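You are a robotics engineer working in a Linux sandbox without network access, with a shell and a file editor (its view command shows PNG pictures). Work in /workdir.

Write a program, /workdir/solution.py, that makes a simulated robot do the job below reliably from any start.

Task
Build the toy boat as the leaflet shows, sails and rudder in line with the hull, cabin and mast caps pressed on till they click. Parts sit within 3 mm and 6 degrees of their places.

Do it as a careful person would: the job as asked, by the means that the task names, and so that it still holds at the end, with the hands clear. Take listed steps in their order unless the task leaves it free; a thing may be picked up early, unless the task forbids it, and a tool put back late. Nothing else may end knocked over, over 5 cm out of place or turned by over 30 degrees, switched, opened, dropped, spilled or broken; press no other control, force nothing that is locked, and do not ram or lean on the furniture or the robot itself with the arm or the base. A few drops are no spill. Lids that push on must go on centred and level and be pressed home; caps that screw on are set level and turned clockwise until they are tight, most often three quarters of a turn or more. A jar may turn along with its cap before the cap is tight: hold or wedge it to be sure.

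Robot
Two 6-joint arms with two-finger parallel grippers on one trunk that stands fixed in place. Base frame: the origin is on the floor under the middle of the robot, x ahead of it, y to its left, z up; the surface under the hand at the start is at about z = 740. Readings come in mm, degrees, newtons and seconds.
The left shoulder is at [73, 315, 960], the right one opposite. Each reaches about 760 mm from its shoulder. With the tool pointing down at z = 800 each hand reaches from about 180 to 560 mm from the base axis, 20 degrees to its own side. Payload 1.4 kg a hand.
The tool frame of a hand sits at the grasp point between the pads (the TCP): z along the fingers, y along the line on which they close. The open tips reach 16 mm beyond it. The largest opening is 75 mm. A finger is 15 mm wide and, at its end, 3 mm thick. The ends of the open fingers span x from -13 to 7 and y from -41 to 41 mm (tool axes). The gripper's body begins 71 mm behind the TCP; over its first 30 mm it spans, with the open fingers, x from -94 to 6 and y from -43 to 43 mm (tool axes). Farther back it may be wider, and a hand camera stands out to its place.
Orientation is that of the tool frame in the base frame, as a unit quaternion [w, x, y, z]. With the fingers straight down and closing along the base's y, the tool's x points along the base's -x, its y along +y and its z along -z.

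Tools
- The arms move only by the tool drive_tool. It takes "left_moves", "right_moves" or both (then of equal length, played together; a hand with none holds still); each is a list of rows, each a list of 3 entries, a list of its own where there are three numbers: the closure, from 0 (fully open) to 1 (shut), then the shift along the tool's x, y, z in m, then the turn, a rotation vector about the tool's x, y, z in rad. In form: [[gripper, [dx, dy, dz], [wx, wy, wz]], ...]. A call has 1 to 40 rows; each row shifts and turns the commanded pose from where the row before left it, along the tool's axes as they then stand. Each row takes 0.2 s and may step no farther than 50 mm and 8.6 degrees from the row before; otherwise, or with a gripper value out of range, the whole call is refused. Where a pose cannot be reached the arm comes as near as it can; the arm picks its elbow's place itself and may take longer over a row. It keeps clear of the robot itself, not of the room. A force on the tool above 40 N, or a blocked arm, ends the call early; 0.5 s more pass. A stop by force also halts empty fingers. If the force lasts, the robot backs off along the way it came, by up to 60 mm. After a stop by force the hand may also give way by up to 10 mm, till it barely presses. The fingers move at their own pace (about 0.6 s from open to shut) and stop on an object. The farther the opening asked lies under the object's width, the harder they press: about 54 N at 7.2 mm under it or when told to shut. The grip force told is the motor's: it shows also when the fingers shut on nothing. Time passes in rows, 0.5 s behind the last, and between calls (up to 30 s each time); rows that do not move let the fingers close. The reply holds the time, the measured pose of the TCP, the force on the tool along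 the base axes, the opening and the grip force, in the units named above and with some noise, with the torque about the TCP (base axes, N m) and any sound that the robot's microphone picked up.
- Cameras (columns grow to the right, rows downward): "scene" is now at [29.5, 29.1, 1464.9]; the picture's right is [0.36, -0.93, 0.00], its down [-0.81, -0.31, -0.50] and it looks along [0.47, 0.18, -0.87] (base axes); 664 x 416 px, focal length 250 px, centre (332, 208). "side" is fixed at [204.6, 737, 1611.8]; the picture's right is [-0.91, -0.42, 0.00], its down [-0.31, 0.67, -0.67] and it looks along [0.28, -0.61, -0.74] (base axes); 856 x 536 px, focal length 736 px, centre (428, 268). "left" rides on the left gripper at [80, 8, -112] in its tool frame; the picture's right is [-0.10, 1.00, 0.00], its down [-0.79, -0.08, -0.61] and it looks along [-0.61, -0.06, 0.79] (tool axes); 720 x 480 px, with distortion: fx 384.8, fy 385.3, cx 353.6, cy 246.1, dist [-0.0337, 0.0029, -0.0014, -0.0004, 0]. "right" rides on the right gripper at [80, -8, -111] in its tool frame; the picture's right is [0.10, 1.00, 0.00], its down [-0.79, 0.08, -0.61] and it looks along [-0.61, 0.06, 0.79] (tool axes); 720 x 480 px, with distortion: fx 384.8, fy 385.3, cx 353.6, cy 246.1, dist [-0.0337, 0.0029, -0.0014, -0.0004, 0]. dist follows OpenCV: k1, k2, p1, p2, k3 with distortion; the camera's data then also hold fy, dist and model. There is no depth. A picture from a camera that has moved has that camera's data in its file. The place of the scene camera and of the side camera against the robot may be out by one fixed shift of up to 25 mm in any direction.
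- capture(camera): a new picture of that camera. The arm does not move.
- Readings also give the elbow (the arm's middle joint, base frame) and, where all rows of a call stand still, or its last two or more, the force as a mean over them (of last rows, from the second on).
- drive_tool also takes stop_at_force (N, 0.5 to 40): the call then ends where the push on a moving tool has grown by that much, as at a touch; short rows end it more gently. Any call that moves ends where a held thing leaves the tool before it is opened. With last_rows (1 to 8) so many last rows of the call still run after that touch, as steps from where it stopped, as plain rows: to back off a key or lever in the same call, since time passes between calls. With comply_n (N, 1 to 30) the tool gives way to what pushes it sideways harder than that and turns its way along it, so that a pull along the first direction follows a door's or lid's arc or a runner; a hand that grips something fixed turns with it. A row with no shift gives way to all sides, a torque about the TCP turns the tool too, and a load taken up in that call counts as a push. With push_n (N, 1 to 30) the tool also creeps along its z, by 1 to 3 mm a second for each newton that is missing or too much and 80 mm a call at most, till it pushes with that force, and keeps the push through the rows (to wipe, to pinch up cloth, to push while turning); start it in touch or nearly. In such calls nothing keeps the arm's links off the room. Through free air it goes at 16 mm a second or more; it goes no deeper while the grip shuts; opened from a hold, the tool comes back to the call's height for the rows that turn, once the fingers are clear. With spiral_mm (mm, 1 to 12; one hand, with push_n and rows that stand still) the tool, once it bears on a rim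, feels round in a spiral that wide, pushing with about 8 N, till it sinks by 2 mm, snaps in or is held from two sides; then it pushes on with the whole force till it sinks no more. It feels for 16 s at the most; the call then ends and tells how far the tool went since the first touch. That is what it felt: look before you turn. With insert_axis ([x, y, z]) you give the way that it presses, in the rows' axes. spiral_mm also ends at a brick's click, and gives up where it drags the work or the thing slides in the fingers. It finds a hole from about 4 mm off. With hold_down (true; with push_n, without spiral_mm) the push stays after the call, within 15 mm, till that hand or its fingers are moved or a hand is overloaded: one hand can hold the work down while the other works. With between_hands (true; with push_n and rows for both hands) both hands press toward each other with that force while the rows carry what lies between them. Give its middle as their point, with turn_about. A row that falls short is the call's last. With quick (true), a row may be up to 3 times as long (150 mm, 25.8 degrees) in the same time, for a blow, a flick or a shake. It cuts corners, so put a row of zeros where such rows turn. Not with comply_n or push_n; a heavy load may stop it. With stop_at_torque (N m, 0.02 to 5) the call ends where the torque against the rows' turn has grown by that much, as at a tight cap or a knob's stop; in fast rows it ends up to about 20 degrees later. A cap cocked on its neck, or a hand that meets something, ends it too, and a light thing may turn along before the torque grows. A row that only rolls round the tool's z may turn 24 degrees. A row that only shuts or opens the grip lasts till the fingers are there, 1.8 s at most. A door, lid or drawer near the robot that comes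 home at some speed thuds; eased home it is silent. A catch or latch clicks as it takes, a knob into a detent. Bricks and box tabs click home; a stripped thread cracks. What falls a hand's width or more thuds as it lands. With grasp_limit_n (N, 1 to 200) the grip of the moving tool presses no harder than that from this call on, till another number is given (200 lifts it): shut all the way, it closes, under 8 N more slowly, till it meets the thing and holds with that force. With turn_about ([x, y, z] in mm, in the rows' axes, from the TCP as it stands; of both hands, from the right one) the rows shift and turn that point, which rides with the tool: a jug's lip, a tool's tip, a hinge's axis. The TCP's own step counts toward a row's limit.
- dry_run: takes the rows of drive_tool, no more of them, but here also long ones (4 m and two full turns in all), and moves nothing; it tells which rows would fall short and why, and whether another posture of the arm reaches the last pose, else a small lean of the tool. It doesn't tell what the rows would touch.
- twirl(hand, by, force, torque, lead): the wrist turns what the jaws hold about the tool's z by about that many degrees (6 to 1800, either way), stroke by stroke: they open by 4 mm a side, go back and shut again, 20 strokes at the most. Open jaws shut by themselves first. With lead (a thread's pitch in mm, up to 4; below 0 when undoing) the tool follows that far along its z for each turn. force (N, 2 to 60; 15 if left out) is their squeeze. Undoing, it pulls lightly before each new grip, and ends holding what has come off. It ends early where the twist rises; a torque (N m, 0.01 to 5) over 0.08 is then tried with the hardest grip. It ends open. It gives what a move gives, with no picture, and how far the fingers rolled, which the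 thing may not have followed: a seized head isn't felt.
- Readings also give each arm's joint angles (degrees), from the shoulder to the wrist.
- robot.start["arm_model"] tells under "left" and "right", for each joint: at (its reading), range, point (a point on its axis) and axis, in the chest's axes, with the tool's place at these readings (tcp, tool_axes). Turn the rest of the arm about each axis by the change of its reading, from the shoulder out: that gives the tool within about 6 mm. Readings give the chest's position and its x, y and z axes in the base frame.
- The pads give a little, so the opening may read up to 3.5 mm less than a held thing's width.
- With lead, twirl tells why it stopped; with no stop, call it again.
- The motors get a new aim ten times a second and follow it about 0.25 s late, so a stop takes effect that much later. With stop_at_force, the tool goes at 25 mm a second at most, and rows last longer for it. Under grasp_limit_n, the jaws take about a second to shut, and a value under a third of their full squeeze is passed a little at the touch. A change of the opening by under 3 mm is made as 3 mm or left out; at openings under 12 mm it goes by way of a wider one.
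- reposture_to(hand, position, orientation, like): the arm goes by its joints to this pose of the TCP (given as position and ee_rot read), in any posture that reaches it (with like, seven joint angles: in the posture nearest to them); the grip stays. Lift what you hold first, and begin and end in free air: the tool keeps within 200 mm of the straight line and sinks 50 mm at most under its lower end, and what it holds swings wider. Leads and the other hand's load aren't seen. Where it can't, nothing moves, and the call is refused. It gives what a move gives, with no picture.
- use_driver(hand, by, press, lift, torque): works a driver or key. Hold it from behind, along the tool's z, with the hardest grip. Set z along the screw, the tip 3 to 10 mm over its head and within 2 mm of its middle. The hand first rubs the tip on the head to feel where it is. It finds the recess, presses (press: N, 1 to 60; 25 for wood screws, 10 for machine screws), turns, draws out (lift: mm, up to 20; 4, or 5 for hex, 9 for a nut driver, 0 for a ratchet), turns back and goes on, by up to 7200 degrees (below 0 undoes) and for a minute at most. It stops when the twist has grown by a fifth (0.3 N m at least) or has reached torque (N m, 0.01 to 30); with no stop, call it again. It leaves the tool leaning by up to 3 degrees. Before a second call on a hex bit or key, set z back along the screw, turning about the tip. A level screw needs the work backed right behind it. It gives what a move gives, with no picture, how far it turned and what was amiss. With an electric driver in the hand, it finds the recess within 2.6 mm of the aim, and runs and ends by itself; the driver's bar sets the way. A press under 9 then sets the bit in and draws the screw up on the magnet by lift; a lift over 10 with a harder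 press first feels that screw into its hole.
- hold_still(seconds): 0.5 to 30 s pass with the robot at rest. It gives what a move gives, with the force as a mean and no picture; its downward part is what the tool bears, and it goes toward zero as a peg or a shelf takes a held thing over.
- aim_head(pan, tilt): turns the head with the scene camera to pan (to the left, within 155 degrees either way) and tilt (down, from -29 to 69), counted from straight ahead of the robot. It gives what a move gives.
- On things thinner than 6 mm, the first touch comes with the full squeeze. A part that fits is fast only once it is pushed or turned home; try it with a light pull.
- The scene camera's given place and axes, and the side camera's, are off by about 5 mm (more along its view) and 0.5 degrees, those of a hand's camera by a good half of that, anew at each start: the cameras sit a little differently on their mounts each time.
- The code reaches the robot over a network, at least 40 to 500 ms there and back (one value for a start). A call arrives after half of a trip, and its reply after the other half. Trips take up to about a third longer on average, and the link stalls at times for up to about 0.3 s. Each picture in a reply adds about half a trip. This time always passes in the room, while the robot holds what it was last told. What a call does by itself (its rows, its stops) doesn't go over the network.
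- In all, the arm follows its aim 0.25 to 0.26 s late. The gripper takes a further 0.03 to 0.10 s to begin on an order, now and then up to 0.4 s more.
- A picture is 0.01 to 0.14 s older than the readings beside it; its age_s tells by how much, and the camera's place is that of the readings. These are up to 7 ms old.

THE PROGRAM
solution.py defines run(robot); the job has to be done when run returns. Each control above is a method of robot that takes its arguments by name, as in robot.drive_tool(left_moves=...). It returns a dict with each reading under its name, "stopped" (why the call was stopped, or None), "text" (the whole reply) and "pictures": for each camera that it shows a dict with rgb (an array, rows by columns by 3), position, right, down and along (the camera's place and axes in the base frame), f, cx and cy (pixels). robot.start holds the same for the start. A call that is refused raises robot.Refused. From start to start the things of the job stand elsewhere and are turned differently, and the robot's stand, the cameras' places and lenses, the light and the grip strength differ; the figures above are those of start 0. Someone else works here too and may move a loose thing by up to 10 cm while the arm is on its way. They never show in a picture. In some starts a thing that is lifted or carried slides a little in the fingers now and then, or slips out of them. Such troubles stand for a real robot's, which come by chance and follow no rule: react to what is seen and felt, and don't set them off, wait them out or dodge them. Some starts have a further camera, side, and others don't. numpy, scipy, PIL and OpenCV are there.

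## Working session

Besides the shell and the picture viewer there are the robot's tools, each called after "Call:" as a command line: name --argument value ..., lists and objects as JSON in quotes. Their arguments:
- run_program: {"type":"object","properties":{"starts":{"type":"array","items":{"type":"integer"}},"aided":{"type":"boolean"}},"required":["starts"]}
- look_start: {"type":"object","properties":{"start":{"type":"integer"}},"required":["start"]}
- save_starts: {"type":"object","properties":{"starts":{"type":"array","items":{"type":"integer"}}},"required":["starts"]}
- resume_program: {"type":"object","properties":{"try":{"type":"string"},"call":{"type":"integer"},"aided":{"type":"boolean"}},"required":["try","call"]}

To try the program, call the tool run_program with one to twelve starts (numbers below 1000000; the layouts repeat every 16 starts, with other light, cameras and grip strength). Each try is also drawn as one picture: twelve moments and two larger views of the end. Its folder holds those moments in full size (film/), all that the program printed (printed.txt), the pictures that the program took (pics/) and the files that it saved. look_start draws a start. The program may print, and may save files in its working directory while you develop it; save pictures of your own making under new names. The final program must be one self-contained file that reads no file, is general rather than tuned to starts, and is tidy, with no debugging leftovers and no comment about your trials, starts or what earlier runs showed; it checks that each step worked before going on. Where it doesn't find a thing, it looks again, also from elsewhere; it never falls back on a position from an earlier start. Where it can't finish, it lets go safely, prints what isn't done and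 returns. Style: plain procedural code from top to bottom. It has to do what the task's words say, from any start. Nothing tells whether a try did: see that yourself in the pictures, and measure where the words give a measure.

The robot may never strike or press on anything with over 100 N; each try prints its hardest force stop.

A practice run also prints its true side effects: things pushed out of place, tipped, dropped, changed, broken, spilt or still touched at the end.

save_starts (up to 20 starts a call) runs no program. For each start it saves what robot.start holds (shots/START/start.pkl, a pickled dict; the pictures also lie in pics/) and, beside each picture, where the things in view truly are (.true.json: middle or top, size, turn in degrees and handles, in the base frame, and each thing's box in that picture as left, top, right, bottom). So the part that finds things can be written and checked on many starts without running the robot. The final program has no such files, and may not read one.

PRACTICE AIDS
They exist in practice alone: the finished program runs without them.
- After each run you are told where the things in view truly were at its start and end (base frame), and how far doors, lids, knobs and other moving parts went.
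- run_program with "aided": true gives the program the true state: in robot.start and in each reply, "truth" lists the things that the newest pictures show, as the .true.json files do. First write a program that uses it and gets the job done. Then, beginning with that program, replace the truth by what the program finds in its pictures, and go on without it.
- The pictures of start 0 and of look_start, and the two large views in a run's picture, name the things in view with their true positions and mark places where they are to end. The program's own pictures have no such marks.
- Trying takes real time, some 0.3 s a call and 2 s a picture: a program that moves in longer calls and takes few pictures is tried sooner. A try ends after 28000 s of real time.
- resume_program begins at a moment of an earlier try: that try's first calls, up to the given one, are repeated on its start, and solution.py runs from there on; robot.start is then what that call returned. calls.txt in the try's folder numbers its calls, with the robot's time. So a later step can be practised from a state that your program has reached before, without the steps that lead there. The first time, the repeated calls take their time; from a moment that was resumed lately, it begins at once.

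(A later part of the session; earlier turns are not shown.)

```bash
cd /workdir && ls && wc -l src/*.py && cat src/a_geom.py src/b_shapes.py
```

```text
build.sh
dev.py
l.sh
lg.sh
mk.sh
mont.py
old
pics
rp.py
runs
shots
show.py
solution.py
src
start0
sub.py
summ.py
t_cap.py
t_k.py
t_plan.py
t_sc.py
t_scene.py
t_way.py
tonefit.py
view
zoom.py
  140 src/a_geom.py
   85 src/b_shapes.py
  309 src/c_fit.py
  153 src/d_arm.py
  197 src/e_plan.py
  302 src/f_look.py
  311 src/g_hand.py
  264 src/h_job.py
   75 src/x_log.py
   45 src/x_probe1.py
    5 src/x_probe2.py
   29 src/x_probe3.py
   25 src/x_run.py
   68 src/xlib.py
 2008 total
import re

import cv2
import numpy as np
from scipy.spatial.transform import Rotation


class Bag:
    """A plain record."""

    def __init__(self, **fields):
        self.__dict__.update(fields)


class Trouble(Exception):
    """A step could not be done."""


# ---------------------------------------------------------------- poses (4 x 4, in mm)

UP = np.array([0.0, 0.0, 1.0])


def unit(v):
    v = np.asarray(v, float)
    return v / np.maximum(np.linalg.norm(v, axis=-1, keepdims=True), 1e-9)


def pose(p=(0, 0, 0), R=np.eye(3)):
    T = np.tile(np.eye(4), np.broadcast_shapes(np.shape(p)[:-1], np.shape(R)[:-2]) + (1, 1))
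    T[..., :3, 3], T[..., :3, :3] = p, R
    return T


def rot(vector):
    """Rotation matrix of a rotation vector in degrees."""
    return Rotation.from_rotvec(np.radians(vector).reshape(-1, 3)).as_matrix().reshape(np.shape(vector) + (3,))


def rotvec(R):
    return np.degrees(Rotation.from_matrix(R[..., :3, :3]).as_rotvec())


def placed(x, y, z, yaw=0.0):
    return pose((x, y, z), rot((0, 0, yaw)))


def spun(angles):
    return pose(R=rot(np.multiply.outer(angles, UP)))


def inv(T):
    return np.linalg.inv(T)


def apply(T, points):
    """Points carried by a pose, or a set of points carried by each of many poses."""
    return np.asarray(points, float) @ T[..., :3, :3].swapaxes(-1, -2) + (T[:3, 3] if T.ndim == 2 else T[..., None, :3, 3])


def twist(d):
    d = np.asarray(d, float)
    return pose(d[..., :3], rot(d[..., 3:]))


def untwist(T):
    return np.concatenate([T[..., :3, 3], rotvec(T)], -1)


def yaw_of(T):
    return np.degrees(np.arctan2(T[1, 0] - T[0, 1], T[0, 0] + T[1, 1]))


def tilt_of(T):
    return np.degrees(np.arccos(np.clip(T[2, 2], -1, 1)))


def wrap(angle, period=360.0):
    return (angle + period / 2) % period - period / 2


def grid(*axes):
    return np.stack(np.meshgrid(*axes, indexing="ij"), -1).reshape(-1, len(axes)).astype(float)


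def span(limit, step):
    return np.arange(-int(limit / step), int(limit / step) + 1) * step


# ---------------------------------------------------------------- shapes, made of convex solids


def loft(paint, rings, weight=1.0):
    """A convex solid through rings of corners. weight tells how far its outline is trusted."""
    rings = np.asarray(rings, float)
    m, k = rings.shape[:2]
    index = np.arange(m * k).reshape(m, k)
    after = np.roll(index, -1, 1)
    v = rings.reshape(-1, 3)
    quads = np.stack([index[:-1], after[:-1], after[1:], index[1:]], -1).reshape(-1, 4)
    ends = [np.cross(r - r.mean(0), np.roll(r, -1, 0) - r.mean(0)).sum(0) for r in rings[[0, -1]]]
    normal = unit(np.vstack([np.cross(v[quads[:, 2]] - v[quads[:, 0]], v[quads[:, 3]] - v[quads[:, 1]])] + ends))
    centre = np.vstack([v[quads].mean(1), rings[0].mean(0), rings[-1].mean(0)])
    normal *= np.sign(((centre - v.mean(0)) * normal).sum(1))[:, None]
    n = len(quads)
    side = np.arange(n).reshape(m - 1, k)
    around = np.stack([index, after, np.vstack([np.full(k, n), side]), np.vstack([side, np.full(k, n + 1)])], -1)
    along = np.stack([index[:-1], index[1:], side, np.roll(side, 1, 1)], -1)
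    return Bag(paint=paint, weight=weight, v=v, normal=normal, offset=(normal * centre).sum(1),
               reach=(v @ normal.T).max(0), edges=np.vstack([around.reshape(-1, 4), along.reshape(-1, 4)]),
               centre=v.mean(0), radius=np.linalg.norm(v - v.mean(0), axis=1).max())


def turned(paint, profile, x=0.0, y=0.0, weight=1.0, sides=24):
    """An upright round solid; profile lists (radius, height)."""
    a = np.arange(sides) * 2 * np.pi / sides
    grow = 2 / (1 + np.cos(np.pi / sides))
    return loft(paint, [np.c_[x + grow * r * np.cos(a), y + grow * r * np.sin(a), np.full(sides, z)]
                        for r, z in profile], weight)


def hole(radius, z, x=0.0, y=0.0, paint="dark", weight=1.0):
    return turned(paint, [(radius, z - 0.01), (radius, z + 0.02)], x, y, weight)


def plate(paint, outline, half, weight=1.0):
    """A solid with this (x, z) outline that spans y from -half to half."""
    return loft(paint, [[(x, y, z) for x, z in outline] for y in (-half, half)], weight)


def box(paint, x0, x1, half, z0, z1, weight=1.0):
    return plate(paint, [(x0, z0), (x1, z0), (x1, z1), (x0, z1)], half, weight)


def rod(paint, a, b, radius, weight=1.0):
    """A round bar between two (x, z) points."""
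    a, b = np.array([a[0], 0.0, a[1]]), np.array([b[0], 0.0, b[1]])
    t = np.arange(12)[:, None] * np.pi / 6
    ring = radius * (np.cos(t) * [0, 1, 0] + np.sin(t) * np.cross(unit(b - a), [0, 1, 0]))
    return loft(paint, [a + ring, b + ring], weight)
TONES = {  # mean brightness, red-green, green-blue; spread of brightness, of saturation, of hue
    "table": (0.0, 0.005, 0.005, 0.4, 0.025, 0.015),
    "dark": (-1.35, 0.08, 0.06, 0.55, 0.1, 0.06),
    "finger": (-1.0, 0.015, 0.015, 0.55, 0.03, 0.02),
    "wood": (0.0, 0.092, 0.122, 0.42, 0.04, 0.02),
    "brass": (-0.45, 0.13, 0.23, 0.5, 0.085, 0.055),
    "blue": (-1.0, -0.062, -0.135, 0.45, 0.07, 0.035),
    "keel": (-1.2, 0.26, 0.012, 0.45, 0.08, 0.03),
    "mast": (-0.55, 0.19, 0.148, 0.35, 0.04, 0.024),
    "rudder": (-0.75, 0.2, 0.12, 0.48, 0.055, 0.024),
    "white": (0.15, 0.023, 0.038, 0.35, 0.025, 0.014),
    "red": (-0.7, 0.46, 0.035, 0.35, 0.08, 0.03),
    "green": (-0.38, -0.15, 0.12, 0.38, 0.07, 0.03),
    "orange": (-0.15, 0.28, 0.14, 0.48, 0.085, 0.035),
    "yellow": (-0.1, 0.094, 0.28, 0.42, 0.06, 0.03),
}
PAINT = {name: i for i, name in enumerate(TONES)}
TONE_MEAN = np.array([t[:3] for t in TONES.values()])
TONE_WHITEN = np.array([rot((np.degrees(np.arctan2(t[2], t[1])), 0, 0)) / t[3:] for t in TONES.values()])

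TABLE, DECK, SOCKET_TOP = 740.0, 40.0, 66.0
RUDDER_X, BOLLARD_X, AFT_X, WELL_X, FORE_X = -137.0, -82.0, -35.0, 20.0, 75.0


def hull_shape():
    half = np.array([(-150, 32), (-120, 39), (-70, 44.5), (-10, 46), (40, 43.5), (80, 36), (115, 23), (150, 2.2)])
    xy = np.vstack([half, half[::-1] * [1, -1]])

    def ring(z, stern=-150, bow=150, beam=1.0):
        return np.c_[stern + (xy[:, 0] + 150) / 300 * (bow - stern), xy[:, 1] * beam, np.full(len(xy), z)]

    waterline = ring(12, -147, 134, 0.88)
    shape = [loft("wood", [ring(DECK - 4), ring(DECK)]), loft("blue", [waterline, ring(DECK - 4)], 0.2),
             loft("keel", [ring(0, -146, 124, 0.74), waterline], 0.2), hole(3.3, DECK, RUDDER_X),
             turned("brass", [(4.95, DECK), (4.95, 57.5), (4.1, 58.3)], BOLLARD_X)]
    for x in (AFT_X, FORE_X):
        shape += [turned("brass", [(9.95, DECK), (9.95, SOCKET_TOP - 0.8), (9.1, SOCKET_TOP)], x),
                  hole(5.25, SOCKET_TOP, x)]
    shape += [box("wood", WELL_X + x - 2, WELL_X + x + 2, 17, DECK, DECK + 5.5, 0) for x in (-20, 20)]
    return shape + [hole(12.5, DECK, WELL_X, paint="blue", weight=0.3)]


HULL = hull_shape()
BLOCK_TOP = 38.0
BLOCK = [box("wood", -78.2, 78.2, 72.6, 0, BLOCK_TOP)]
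BALLAST = [turned("brass", [(11, 0), (11.8, 0.8), (11.8, 32), (11, 32.8)])]
CAP = [turned("yellow", [(9, 0), (9, 14.9), (6.6, 18.7), (4, 20)])]
RING = [turned("orange", [(13.4 + 7.4 * np.cos(a), 7.4 + 7.4 * np.sin(a)) for a in np.radians(range(-90, 91, 30))])]
MAST = [turned("mast", [(4.85, 0), (4.85, 140.4)]), turned("brass", [(2.9, 140.4), (2.9, 149), (2, 150)])]
RUDDER = [box("rudder", -39, 11, 5.8, 0, 15.4), rod("rudder", (11, 10.3), (29, 10.3), 3.1),
          plate("rudder", [(-20, 0), (-38, 0), (-46, -34), (-22, -34)], 2.2),
          turned("brass", [(2, -20), (2.9, -19), (2.9, 0)])]
CABIN = [box("white", -25, 25, 20.7, 0, 17.3),
         loft("green", [[(x * (25.7 - e), y * (21.5 - e), z) for x, y in ((-1, -1), (1, -1), (1, 1), (-1, 1))]
                        for e, z in ((0, 17.3), (0, 20.6), (1.2, 21.8))])]
CABIN += [plate("dark", [(x + 3.7 * np.cos(a), 9.2 + 3.7 * np.sin(a)) for a in np.radians(range(0, 360, 30))], 21.1, 0.5)
          for x in (-13, 0, 13)]


def sail_shape(paint):
    return [turned("wood", [(8.1, 0), (8.1, 107.2), (7.3, 108)]), hole(5.45, 108), rod("wood", (-7, 4), (-90, 4), 2.3),
            rod("wood", (-7, 89.7), (-53, 106.9), 2.1), plate(paint, [(-7, 4), (-89, 4), (-51.4, 106.3), (-7, 89.7)], 0.5)]


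def finger_shape(sign, carries_bar):
    """One finger in the tool's axes, with its pad in the plane y = 0."""
    cuts = [(16.5, 5.7, -4.8, 0.1, 2.8), (3.9, 5.8, -16.9, 0.1, 5.1), (-8, 5.9, -27, 0.7, 7.2), (-45.7, 6.2, -61.4, 3.1, 21.9),
            (-66, 6.2, -80, 3.1, 21.9)]
    rings = [[(near, sign * inner, z), (near, sign * outer, z), (far, sign * max(inner + 1, 1.4 + 0.3 * outer), z),
              (far, sign * inner, z)] for z, near, far, inner, outer in cuts]
    shape = [loft("finger", rings[i:i + 2], float(i < 3)) for i in range(4)]
    if carries_bar:
        shape.append(loft("finger", [[(7, -sign * 36, z), (7, sign * 22, z), (-20, sign * 22, z), (-20, -sign * 36, z)]
                                     for z in (-58, -72)], 0))
    return shape


PALM = [box("finger", -94, 7, 43, -101, -69, 0), turned("finger", [(34, -200), (34, -101)], -44, weight=0, sides=8)]
CAMERA = [plate("finger", [(90.3, -103.6), (69.7, -119.4), (84.3, -138.4), (104.9, -122.6)], 22, 0),
          box("finger", -10, 75, 13, -133, -118, 0)]
WRIST = [box("finger", -42, 42, 46, -105, 42, 0)]
FOREARM = [plate("white", [(-45, -45), (40, -45), (245, 20), (245, 102), (20, 102), (-45, 45)], 48, 0)]
UPPER_ARM = [box("white", -48, 48, 55, -110, 264, 0)]
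ROOM = [box("table", 738, 1500, 1500, TABLE, 2000, 0), box("table", -500, 175, 1500, 0, 930, 0),
        box("table", -100, 95, 95, 0, 1600, 0)]
```

```bash
cd /workdir && cat src/c_fit.py src/d_arm.py
```

```text
# ---------------------------------------------------------------- frames, and how well they are known

BELIEF = Bag(frames=[], cover=np.zeros((0, 0)))


def frame(T, parent=None, shape=None, name=""):
    """A pose relative to a parent, which may carry a shape. Pictures correct it once it is loosened."""
    return Bag(T=T.copy(), parent=parent, shape=shape, name=name, slots=None, pivot=np.eye(4))


def stir(f, mm, degrees):
    """A frame may have moved by about so much, along and about the axes of its pivot."""
    BELIEF.cover[f.slots, f.slots] += np.r_[np.broadcast_to(mm, 3), np.broadcast_to(degrees, 3)] ** 2.0


def fade(f, share):
    BELIEF.cover[f.slots] *= share
    BELIEF.cover[:, f.slots] *= share


def loosen(f, mm, degrees, pivot=np.eye(4)):
    """Forget what was known of a frame, but that it is within about so much of where it is now, in the pivot's axes."""
    if f.slots is None:
        f.slots = len(BELIEF.cover) + np.arange(6)
        BELIEF.frames.append(f)
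        BELIEF.cover = np.pad(BELIEF.cover, (0, 6))
    f.pivot = pivot
    fade(f, 0)
    stir(f, mm, degrees)
    return f


def remember():
    return [(f.T, f.pivot) for f in BELIEF.frames], BELIEF.cover.copy()


def recall(memory):
    for f, entry in zip(BELIEF.frames, memory[0]):
        f.T, f.pivot = entry
    n = len(memory[1])
    BELIEF.cover[:n], BELIEF.cover[:, :n] = 0, 0
    BELIEF.cover[:n, :n] = memory[1]


def world(f):
    return f.T if f.parent is None else world(f.parent) @ f.T


def lineage(f):
    return [] if f is None else [f] + lineage(f.parent)


def root_of(f):
    return lineage(f)[-1]


def correct(poses, error):
    for f, (T, pivot), move in zip(BELIEF.frames, poses, twist(error.reshape(-1, 6))):
        f.T = T @ pivot @ move @ inv(pivot)


def influence(f, other):
    """How the errors of all frames shift and turn a frame against another one, in the frame's own axes."""
    G, back = np.zeros((6, len(BELIEF.cover))), inv(world(f))
    for sign, chain in ((1, lineage(f)), (-1, lineage(other))):
        for link in chain:
            if link.slots is not None:
                T = back @ world(link) @ link.pivot
                G[:3, link.slots[:3]] += sign * T[:3, :3]
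                G[3:, link.slots[3:]] += sign * T[:3, :3]
                G[:3, link.slots[3:]] += sign * np.radians(np.cross(T[:3, 3], T[:3, :3].T)).T
    return G


def spread(f, other=None):
    """The covariance of a frame's place (mm) and turn (degrees) against another one, in its own axes."""
    G = influence(f, other)
    return G @ BELIEF.cover @ G.T


def doubt(f, other=None):
    return np.sqrt(np.maximum(np.diag(spread(f, other)), 0))


# ---------------------------------------------------------------- fitting shapes to pictures

MODEL_ERROR = np.array([0.12, 0.12, 0.15, 0.12, 0.12, 0.12])
EDGE_BIAS = 0.7  # pixels by which blur and shade may widen or narrow a whole outline


def to_pixels(view, xy):
    """From points on the camera's plane z = 1 to pixels, with the lens's distortion."""
    k1, k2, p1, p2, k3 = view.dist
    x, y = xy[..., 0], xy[..., 1]
    r2 = np.minimum(x * x + y * y, 2.5)
    k = 1 + r2 * (k1 + r2 * (k2 + r2 * k3))
    return np.stack([view.cx + view.fx * (x * k + 2 * p1 * x * y + p2 * (r2 + 2 * x * x)),
                     view.cy + view.fy * (y * k + p1 * (r2 + 2 * y * y) + 2 * p2 * x * y)], -1)


def to_plane(view, pixels):
    K = np.array([[view.fx, 0, view.cx], [0, view.fy, view.cy], [0, 0, 1]])
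    return cv2.undistortPoints(np.asarray(pixels, float).reshape(-1, 1, 2), K, view.dist).reshape(-1, 2)


def project(view, points):
    p = apply(inv(world(view.eye)), points)
    return to_pixels(view, p[..., :2] / np.maximum(p[..., 2:], 1.0))


def inside(view, pixels, margin=2):
    h, w = view.rgb.shape[:2]
    return ((pixels >= margin) & (pixels <= np.array([w, h]) - 1 - margin)).all(-1)


def sample(image, pixels):
    flat = pixels.reshape(-1, 2).astype(np.float32)
    flat = np.vstack([flat, np.zeros((-len(flat) % 1000, 2), np.float32)]).reshape(-1, 1000, 2)
    out = cv2.remap(image, flat, None, cv2.INTER_LINEAR, borderMode=cv2.BORDER_REPLICATE)
    return out.reshape(-1, *image.shape[2:])[:pixels.size // 2].reshape(pixels.shape[:-1] + image.shape[2:])


def cast(view, bodies, xy):
    """For each ray of the camera, the depth, paint and owner (index in bodies) of the first solid hit."""
    rays = np.c_[xy, np.ones(len(xy))]
    depth, paint, owner = np.full(len(xy), np.inf), np.zeros(len(xy), int), np.full(len(xy), -1)
    eye = world(view.eye)
    for i, body in enumerate(bodies):
        T = inv(world(body)) @ eye
        origin, d = T[:3, 3], rays @ T[:3, :3].T
        ways = unit(d)
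        for s in body.shape:
            c = s.centre - origin
            near = np.flatnonzero(ways @ c > np.sqrt(c @ c - s.radius ** 2) if c @ c > s.radius ** 2 else depth)
            if len(near) == 0:
                continue
            slope = d[near] @ s.normal.T
            t = (s.reach - s.normal @ origin) / np.where(np.abs(slope) < 1e-9, 1e-9, slope)
            enter = np.where(slope < 0, t, -np.inf).max(1)
            hit = (enter < np.where(slope >= 0, t, np.inf).min(1)) & (enter > 0) & (enter < depth[near])
            depth[near[hit]], paint[near[hit]], owner[near[hit]] = enter[hit], PAINT[s.paint], i
    return depth, paint, owner


def outline(view, body, bodies, spacing=4.0):
    """Points on the visible outline of a body's solids, with the paints expected on either side."""
    T = inv(world(view.eye)) @ world(body)
    origin = inv(T)[:3, 3]
    found = []
    for number, s in enumerate(body.shape):
        if not s.weight:
            continue
        front = s.normal @ origin > s.offset
        e = s.edges[front[s.edges[:, 2]] != front[s.edges[:, 3]]]
        v = apply(T, s.v)
        e = e[(v[e[:, 0], 2] > 15) & (v[e[:, 1], 2] > 15)]
        if len(e) == 0:
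            continue
        xy = v[:, :2] / np.maximum(v[:, 2:], 15)
        way = xy[e[:, 1]] - xy[e[:, 0]]
        length = np.minimum(np.linalg.norm(way, axis=1) * view.fx, 1500)
        total = np.cumsum(length)
        at = np.arange(spacing / 2, total[-1], spacing)
        k = np.searchsorted(total, at)
        t = 1 - (total[k] - at) / length[k]
        normal = unit(way[k] @ [[0, 1], [-1, 0]])
        normal *= np.sign(((xy[e[k, 0]] - xy.mean(0)) * normal).sum(1))[:, None]
        found.append(np.c_[s.v[e[k, 0]] * (1 - t[:, None]) + s.v[e[k, 1]] * t[:, None], normal,
                           np.tile([PAINT[s.paint], s.weight, number], (len(k), 1)), e[k, :2], t])
    rows = np.vstack(found) if found else np.zeros((0, 11))
    p = apply(T, rows[:, :3])
    xy = p[:, :2] / p[:, 2:]
    keep = inside(view, to_pixels(view, xy), 4)
    rows, p, xy = rows[keep], p[keep], xy[keep]
    step = rows[:, 3:5] / view.fx
    depth, paint, owner = (a.reshape(4, -1) for a in
                           cast(view, bodies, np.vstack([xy + k * step for k in (-0.15, 0.7, -2.0, 2.5)])))
    me = [b is body for b in bodies].index(True)
    keep = ((paint[0] == rows[:, 5]) & (owner[0] == me) & (depth[0] > p[:, 2] - 6) & (depth[1] > p[:, 2] - 3)
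            & (paint[2] == paint[0]) & (paint[3] == paint[1]) & (paint[0] != paint[1]))
    rows = rows[keep]
    return Bag(view=view, body=body, point=rows[:, :3], normal=rows[:, 3:5], xy=xy[keep], weight=rows[:, 6],
               inner=paint[0, keep], outer=paint[1, keep], source=rows[:, 7:])


def tones(rgb):
    """Brightness (log) and two hue coordinates of colours that are scaled so that the table is 1."""
    total = rgb.sum(-1) + 0.24
    return np.stack([np.log(total / 3), (rgb[..., 0] - rgb[..., 1]) / total, (rgb[..., 1] - rgb[..., 2]) / total], -1)


def unlike(tone, paint):
    """Squared distance of tones from those of a paint, in its own spreads."""
    return ((((tone - TONE_MEAN[paint])[..., None, :] @ TONE_WHITEN[paint])[..., 0, :]) ** 2).sum(-1)


def edge_scores(o, reach):
    """How well each place along the normals of an outline looks like the edge that is expected."""
    s = np.arange(-reach - 4, reach + 4.01, 0.5)
    line = o.xy[:, None] + s[:, None] * o.normal[:, None] / o.view.fx
    across = (o.normal @ [[0, 1], [-1, 0]])[:, None] / o.view.fx
    rgb = sum(sample(o.view.rgb, to_pixels(o.view, line + k * across)) for k in (-1, 0, 1)) / 3
    inner, outer = (rgb[:, 3:-13] + rgb[:, 4:-12]) / 2, (rgb[:, 12:-4] + rgb[:, 13:-3]) / 2
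    slope = np.linalg.norm(rgb[:, 9:-7] + rgb[:, 10:-6] - rgb[:, 7:-9] - rgb[:, 6:-10], axis=-1) / 2
    a, b = tones(inner), tones(outer)
    A, B = o.inner[:, None], o.outer[:, None]
    aa, bb = unlike(a, A), unlike(b, B)
    order = unlike(b, A) - aa + unlike(a, B) - bb
    fits = 1 / (1 + (aa / 10) ** 2) / np.where(B == 0, 1 + np.minimum(bb / 20, 1.5), 1 + (bb / 10) ** 2)
    level = (inner + outer).mean(-1) / 2 + 0.3
    return s[8:-8], slope, fits * np.clip(0.4 + order / 10, 0, 1) * np.tanh(slope / level / 0.15)


def find_edges(o, reach):
    """Pick the edge for each point of an outline: its offset in pixels and how sure it is."""
    s, slope, score = edge_scores(o, reach)
    peak = (slope[:, 1:-1] >= slope[:, :-2]) & (slope[:, 1:-1] > slope[:, 2:])
    rank = peak * score[:, 1:-1] * np.sqrt(slope[:, 1:-1]) * np.exp(-0.7 * (s[1:-1] / reach) ** 2)
    k, i = rank.argmax(1) + 1, np.arange(len(rank))
    a, b, c = slope[i, k - 1], slope[i, k], slope[i, k + 1]
    o.shift = s[k] + 0.25 * np.clip((c - a) / np.maximum(2 * b - a - c, 1e-6), -1, 1)
    o.sure = score[i, k] * (rank.max(1) > 0)
    o.goal = (o.xy * o.normal).sum(1) + o.shift / o.view.fx


def residuals(o):
    """Pixel distances of an outline's points from their edges, and how a move of the body changes them."""
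    T = inv(world(o.view.eye)) @ world(o.body)
    p = apply(T, o.point)
    along = (p[:, :2] * o.normal).sum(1) / p[:, 2]
    g = (np.c_[o.normal, -along] * o.view.fx / p[:, 2:]) @ T[:3, :3]
    return (along - o.goal) * o.view.fx, np.c_[g, np.radians(np.cross(o.point, g))]


def fit(jobs, reaches=(10, 6, 3, 2)):
    """Correct the frames till the outlines of the bodies lie on the edges in the pictures.

    Each job is (view, bodies to fit, all bodies that may show). Returns the outlines.
    """
    before, P = remember()
    error, seen = np.zeros(len(P)), []
    for reach in reaches:
        lines = [outline(view, body, shown, 3.0 if reach < 5 else 5.0) for view, fitted, shown in jobs for body in fitted]
        seen = [o for o in lines if len(o.point)]
        if not seen:
            return seen
        for o in seen:
            find_edges(o, reach)
        G = np.vstack([influence(o.body, o.view.eye) for o in seen])
        for scale in np.array([0.6, 0.35, 0.2, 0.15]) * reach + 0.3:
            H, b = np.zeros((len(G), len(G))), np.zeros(len(G))
            for i, o in enumerate(seen):
                o.miss, J = residuals(o)
                w = o.weight * o.sure / (1 + (o.miss / scale) ** 2) ** 2 / (scale + 0.4) ** 2
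                weighted, k = w[:, None] * (J - w @ J / (w.sum() + EDGE_BIAS ** -2)), slice(6 * i, 6 * i + 6)
                damp = np.linalg.inv(np.eye(6) + weighted.T @ J * MODEL_ERROR ** 2)
                H[k, k], b[k] = damp @ weighted.T @ J, damp @ weighted.T @ o.miss
            gain = P @ G.T @ np.linalg.inv(np.eye(len(G)) + H @ G @ P @ G.T)
            error = gain @ (H @ G @ error - b)
            correct(before, error)
    P = P - gain @ H @ G @ P
    BELIEF.cover = (P + P.T) / 2
    return seen


def support(lines, bodies):
    """How many of the bodies' outline points lie on an edge, and their share of those in view."""
    mine = [o for o in lines if o.body in bodies]
    good = sum(o.weight @ ((np.abs(o.miss) < 1.2) & (o.sure > 0.12)) for o in mine)
    return good, good / max(sum(o.weight.sum() for o in mine), 1)


def likeness(view, paint):
    """A picture of how much each pixel looks like a paint rather than like the table or the fingers."""
    if paint not in view.maps:
        if "tone" not in view.maps:
            view.maps["tone"] = tones(cv2.GaussianBlur(view.rgb, (0, 0), 0.8))
            view.maps["plain"] = np.minimum(*(unlike(view.maps["tone"], PAINT[p]) for p in ("table", "finger")))
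        d = unlike(view.maps["tone"], paint)
        view.maps[paint] = (np.clip(0.5 + (view.maps["plain"] - d) / 8, 0, 1) / (1 + (d / 14) ** 2)).astype(np.float32)
    return view.maps[paint]


def rate(view, bodies, shown, moves, gap=3.0):
    """How well the bodies' colours match the picture after each of these moves (in the camera's frame)."""
    score, count = np.zeros(len(moves)), 0
    for body in bodies:
        o = outline(view, body, shown, 4.0)
        p = apply(inv(world(view.eye)) @ world(body), o.point)
        step = np.c_[o.normal, np.zeros(len(p))] * p[:, 2:] * gap / view.fx
        thin = np.arange(len(p)) % (1 + len(p) // 150) == 0
        for paint in set(o.inner) - {PAINT["dark"]}:
            k = thin & (o.inner == paint)
            if not k.any():
                continue
            for sign in (-1, 1):
                q = (p[k] + sign * step[k]) @ moves[:, :3, :3].transpose(0, 2, 1) + moves[:, None, :3, 3]
                pixels = to_pixels(view, q[..., :2] / np.maximum(q[..., 2:], 1))
                score -= sign * (sample(likeness(view, paint), pixels) * inside(view, pixels)).sum(1)
            count += k.sum()
    return score / max(count, 1)


def turn_roughly(view, bodies, shown, degrees):
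    """Turn a camera that may be out by so many degrees till the bodies lie on their colours."""
    turns = grid([0], [0], [0], span(degrees, 0.8), span(degrees, 0.8), span(degrees, 3.0))
    best = -turns[rate(view, bodies, shown, twist(turns), 4.0).argmax()]
    G, (poses, P) = influence(view.eye, None), remember()
    correct(poses, P @ G.T @ np.linalg.solve(G @ P @ G.T + np.diag([9, 9, 9, 0.1, 0.1, 0.5]), best))
# ---------------------------------------------------------------- the arms

LOW, HIGH = np.array([-145, -80, 30, -82, 12, -114.0]), np.array([160, 110, 168, 82, 168, 114.0])
LINKS = np.array([(0, 0, 0), (20, 0, 0), (0, 0, 264), (245, 0, 60), (0, 0, -74), (0, 0, 0)], float)
ZERO = np.array([0, 0, 90, 90, 90, 0.0])
DOWN = np.diag([-1.0, 1.0, -1.0])
FLANGE = pose(DOWN @ (44, 0, 166.3), DOWN)
STIFFNESS = np.array([8, 8, 6, 0.24, 0.24, 0.24])  # N m for each degree
WIDE = 75.0


def make_arm(robot, name, side):
    """An arm as a chain of frames, with one for each error that lies between its readings and the truth."""
    arm = Bag(name=name, side=side, closure=0.0, held=None, joints=[], slacks=[], balance=130.0,
              axes=np.array([(0, 0, -side), (0, 1, 0), (0, 1, 0), (0, 1, 0), (side, 0, 0), (0, 0, side)], float),
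              stand=pose(np.round(robot.start["chest position"], -1) + (60, side * 300, 0)))
    arm.base = link = loosen(frame(arm.stand), 8, 0.7)
    for axis, spread in zip(arm.axes, (1, 1.5, 1.5, 3, 3, 3)):
        arm.joints.append(frame(pose(), link))
        link = loosen(frame(pose(), arm.joints[-1]), 0, np.abs(axis) * spread)
        arm.slacks.append(link)
    arm.tool = loosen(frame(FLANGE, link), 0.8, 0.15)
    arm.fingers = [frame(pose(), arm.tool, finger_shape(sign, sign == side), "finger") for sign in (1, -1)]
    arm.hand = arm.fingers + [frame(pose(), arm.tool, PALM, "palm")]
    arm.limbs = [frame(pose(), parent, shape, "limb") for parent, shape in
                 ((arm.tool, CAMERA), (arm.slacks[3], WRIST), (arm.slacks[2], FOREARM), (arm.slacks[1], UPPER_ARM))]
    take_readings(arm, robot.start)
    camera = camera_pose(robot.start["pictures"][name])
    arm.mount = pose((80, side * 7.9, -111.5), (inv(arm.reading) @ camera)[:3, :3])
    arm.skew = pose((arm.reading @ arm.mount - camera)[:3, 3])
    arm.eye = loosen(frame(arm.mount, arm.tool), 2.5, 0.2)
    return arm


def camera_pose(picture):
    axes = np.stack([picture["right"], picture["down"], picture["along"]], 1)
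    return pose(picture["position"], Rotation.from_matrix(axes).as_matrix())


def take_readings(arm, reply):
    w, x, y, z = reply[arm.name + "_ee_rot"]
    set_reading(arm, pose(reply[arm.name + "_position"], Rotation.from_quat([x, y, z, w]).as_matrix()))
    arm.opening, arm.force = reply[arm.name + "_opening"], np.array(reply[arm.name + "_contact_force"])
    for finger, sign in zip(arm.fingers, (1, -1)):
        finger.T = pose((0, sign * arm.opening / 2, 0))


def set_reading(arm, T):
    arm.reading, arm.q = T, solve(arm, inv(arm.stand) @ T)
    for joint, step in zip(arm.joints, steps(arm, arm.q)):
        joint.T = step


def steps(arm, q):
    return pose(LINKS, rot((q - ZERO)[..., None] * arm.axes))


def chain(arm, q, true=True):
    """The poses of the six joints and of the tool at these joint readings: truly, or as they would be read."""
    T, poses, step = arm.base.T if true else arm.stand, [], steps(arm, q)
    for i, slack in enumerate(arm.slacks):
        T = T @ step[..., i, :, :] @ (slack.T if true else pose())
        poses.append(T)
    return np.stack(poses + [T @ (arm.tool.T if true else FLANGE)], -3)


def solve(arm, T):
    """Joint angles for tool poses against the arm's stand; beyond its reach the elbow comes out straight."""
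    mirror = np.diag([1.0, -arm.side, 1.0, 1.0])
    T = mirror @ T @ inv(FLANGE) @ mirror
    first = np.arctan2(T[..., 1, 3], T[..., 0, 3])
    R = rot(np.degrees(first)[..., None] * -UP) @ T[..., :3, :3]
    lean = np.arctan2(R[..., 0, 2], R[..., 2, 2])
    x, z = np.hypot(T[..., 0, 3], T[..., 1, 3]) + 74 * np.sin(lean) - 20, T[..., 2, 3] + 74 * np.cos(lean)
    upper, fore = 264, np.hypot(245, 60)
    bend = np.arccos(np.clip((x * x + z * z - upper ** 2 - fore ** 2) / (2 * upper * fore), -1, 1))
    second = np.arctan2(x, z) - np.arctan2(fore * np.sin(bend), upper + fore * np.cos(bend))
    third = bend + np.arctan2(60, 245)
    return np.degrees(np.stack([first, second, third, lean + np.pi - second - third,
                                np.arccos(np.clip(-R[..., 1, 2], -1, 1)), -np.arctan2(R[..., 1, 0], R[..., 1, 1])], -1))


def joints_for(arm, T):
    """The joint readings at which the tool truly has these poses."""
    slack = np.array([rotvec(f.T) @ axis for f, axis in zip(arm.slacks, arm.axes)])
    return solve(arm, inv(arm.base.T) @ T @ inv(arm.tool.T) @ FLANGE) - slack


def leeway(q):
    """By how many degrees the tightest joint stays inside its range, or the wrist off the first joint's axis."""
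    upper, fore, hand = np.moveaxis(np.radians(np.cumsum(q[..., 1:4], -1)), -1, 0)
    radius = 20 + 264 * np.sin(upper) + 245 * np.sin(fore) - 60 * np.cos(fore) + 74 * np.sin(hand)
    return np.minimum(np.minimum(q - LOW, HIGH - q).min(-1), (radius - 70) / 4)


def softness(arm, point):
    """By how many degrees each joint gives way for each newton with which the hand presses down on a point."""
    poses = chain(arm, arm.q)[:6]
    axes = (poses[:, :3, :3] @ arm.axes[..., None])[..., 0]
    return np.cross(point - poses[:, :3, 3], axes)[:, 2] / 1000 / STIFFNESS


def aimed(p, heading, pitch=0.0):
    """A tool pose: the fingers point down, leaning by pitch toward the heading, and close across it."""
    R = rot(np.multiply.outer(heading, UP)) @ rot(np.multiply.outer(pitch, (0, -1.0, 0))) @ DOWN
    return pose(p, R)


def rows_through(arm, poses):
    """Rows that take the tool from the first of these poses through the others."""
    moves = untwist(inv(poses[:-1]) @ poses[1:])
    return [[arm.closure, (d[:3] / 1000).tolist(), np.radians(d[3:]).tolist()] for d in moves]


def still(arm, count):
    return [[arm.closure, [0, 0, 0], [0, 0, 0]]] * count


def apart(A, B):
    """How far two poses differ, in mm, with a degree counted as 2 mm."""
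    return np.linalg.norm(untwist(inv(A) @ B) * (1, 1, 1, 2, 2, 2), axis=-1)


def shake(arm, moved):
    """The play in the joints settles anew with every move."""
    share = np.exp(-moved / 80) * (0.85 if moved > 0.7 else 0.99)
    arm.tool.T = FLANGE @ twist(share * untwist(inv(FLANGE) @ arm.tool.T))
    fade(arm.tool, share)
    stir(arm.tool, 0.8 * np.sqrt(1 - share ** 2), 0.15 * np.sqrt(1 - share ** 2))


def listen(cell, reply):
    """Note that the snap-on part that is nearest to a hand has clicked home or popped off."""
    for sound in re.findall(r"\b(snap|click|pop)\b", reply["text"]):
        tools = np.array([world(arm.tool)[:3, 3] for arm in cell.arms])
        part = min([cell.cabin] + cell.caps, key=lambda p: np.linalg.norm(tools - world(p)[:3, 3], axis=1).min())
        part.fast = sound != "pop"


def drive(cell, moves, **options):
    """Play rows on one or both arms and take in the readings."""
    count = max(len(rows) for rows in moves.values())
    for first in range(0, count, 40):
        reply = cell.robot.drive_tool(**{arm.name + "_moves": (rows + still(arm, count - len(rows)))[first:first + 40]
                                         for arm, rows in moves.items()}, **options)
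        for arm in cell.arms:
            before = arm.reading
            take_readings(arm, reply)
            shake(arm, apart(before, arm.reading))
        listen(cell, reply)
        if reply["stopped"]:
            break
    return reply
```

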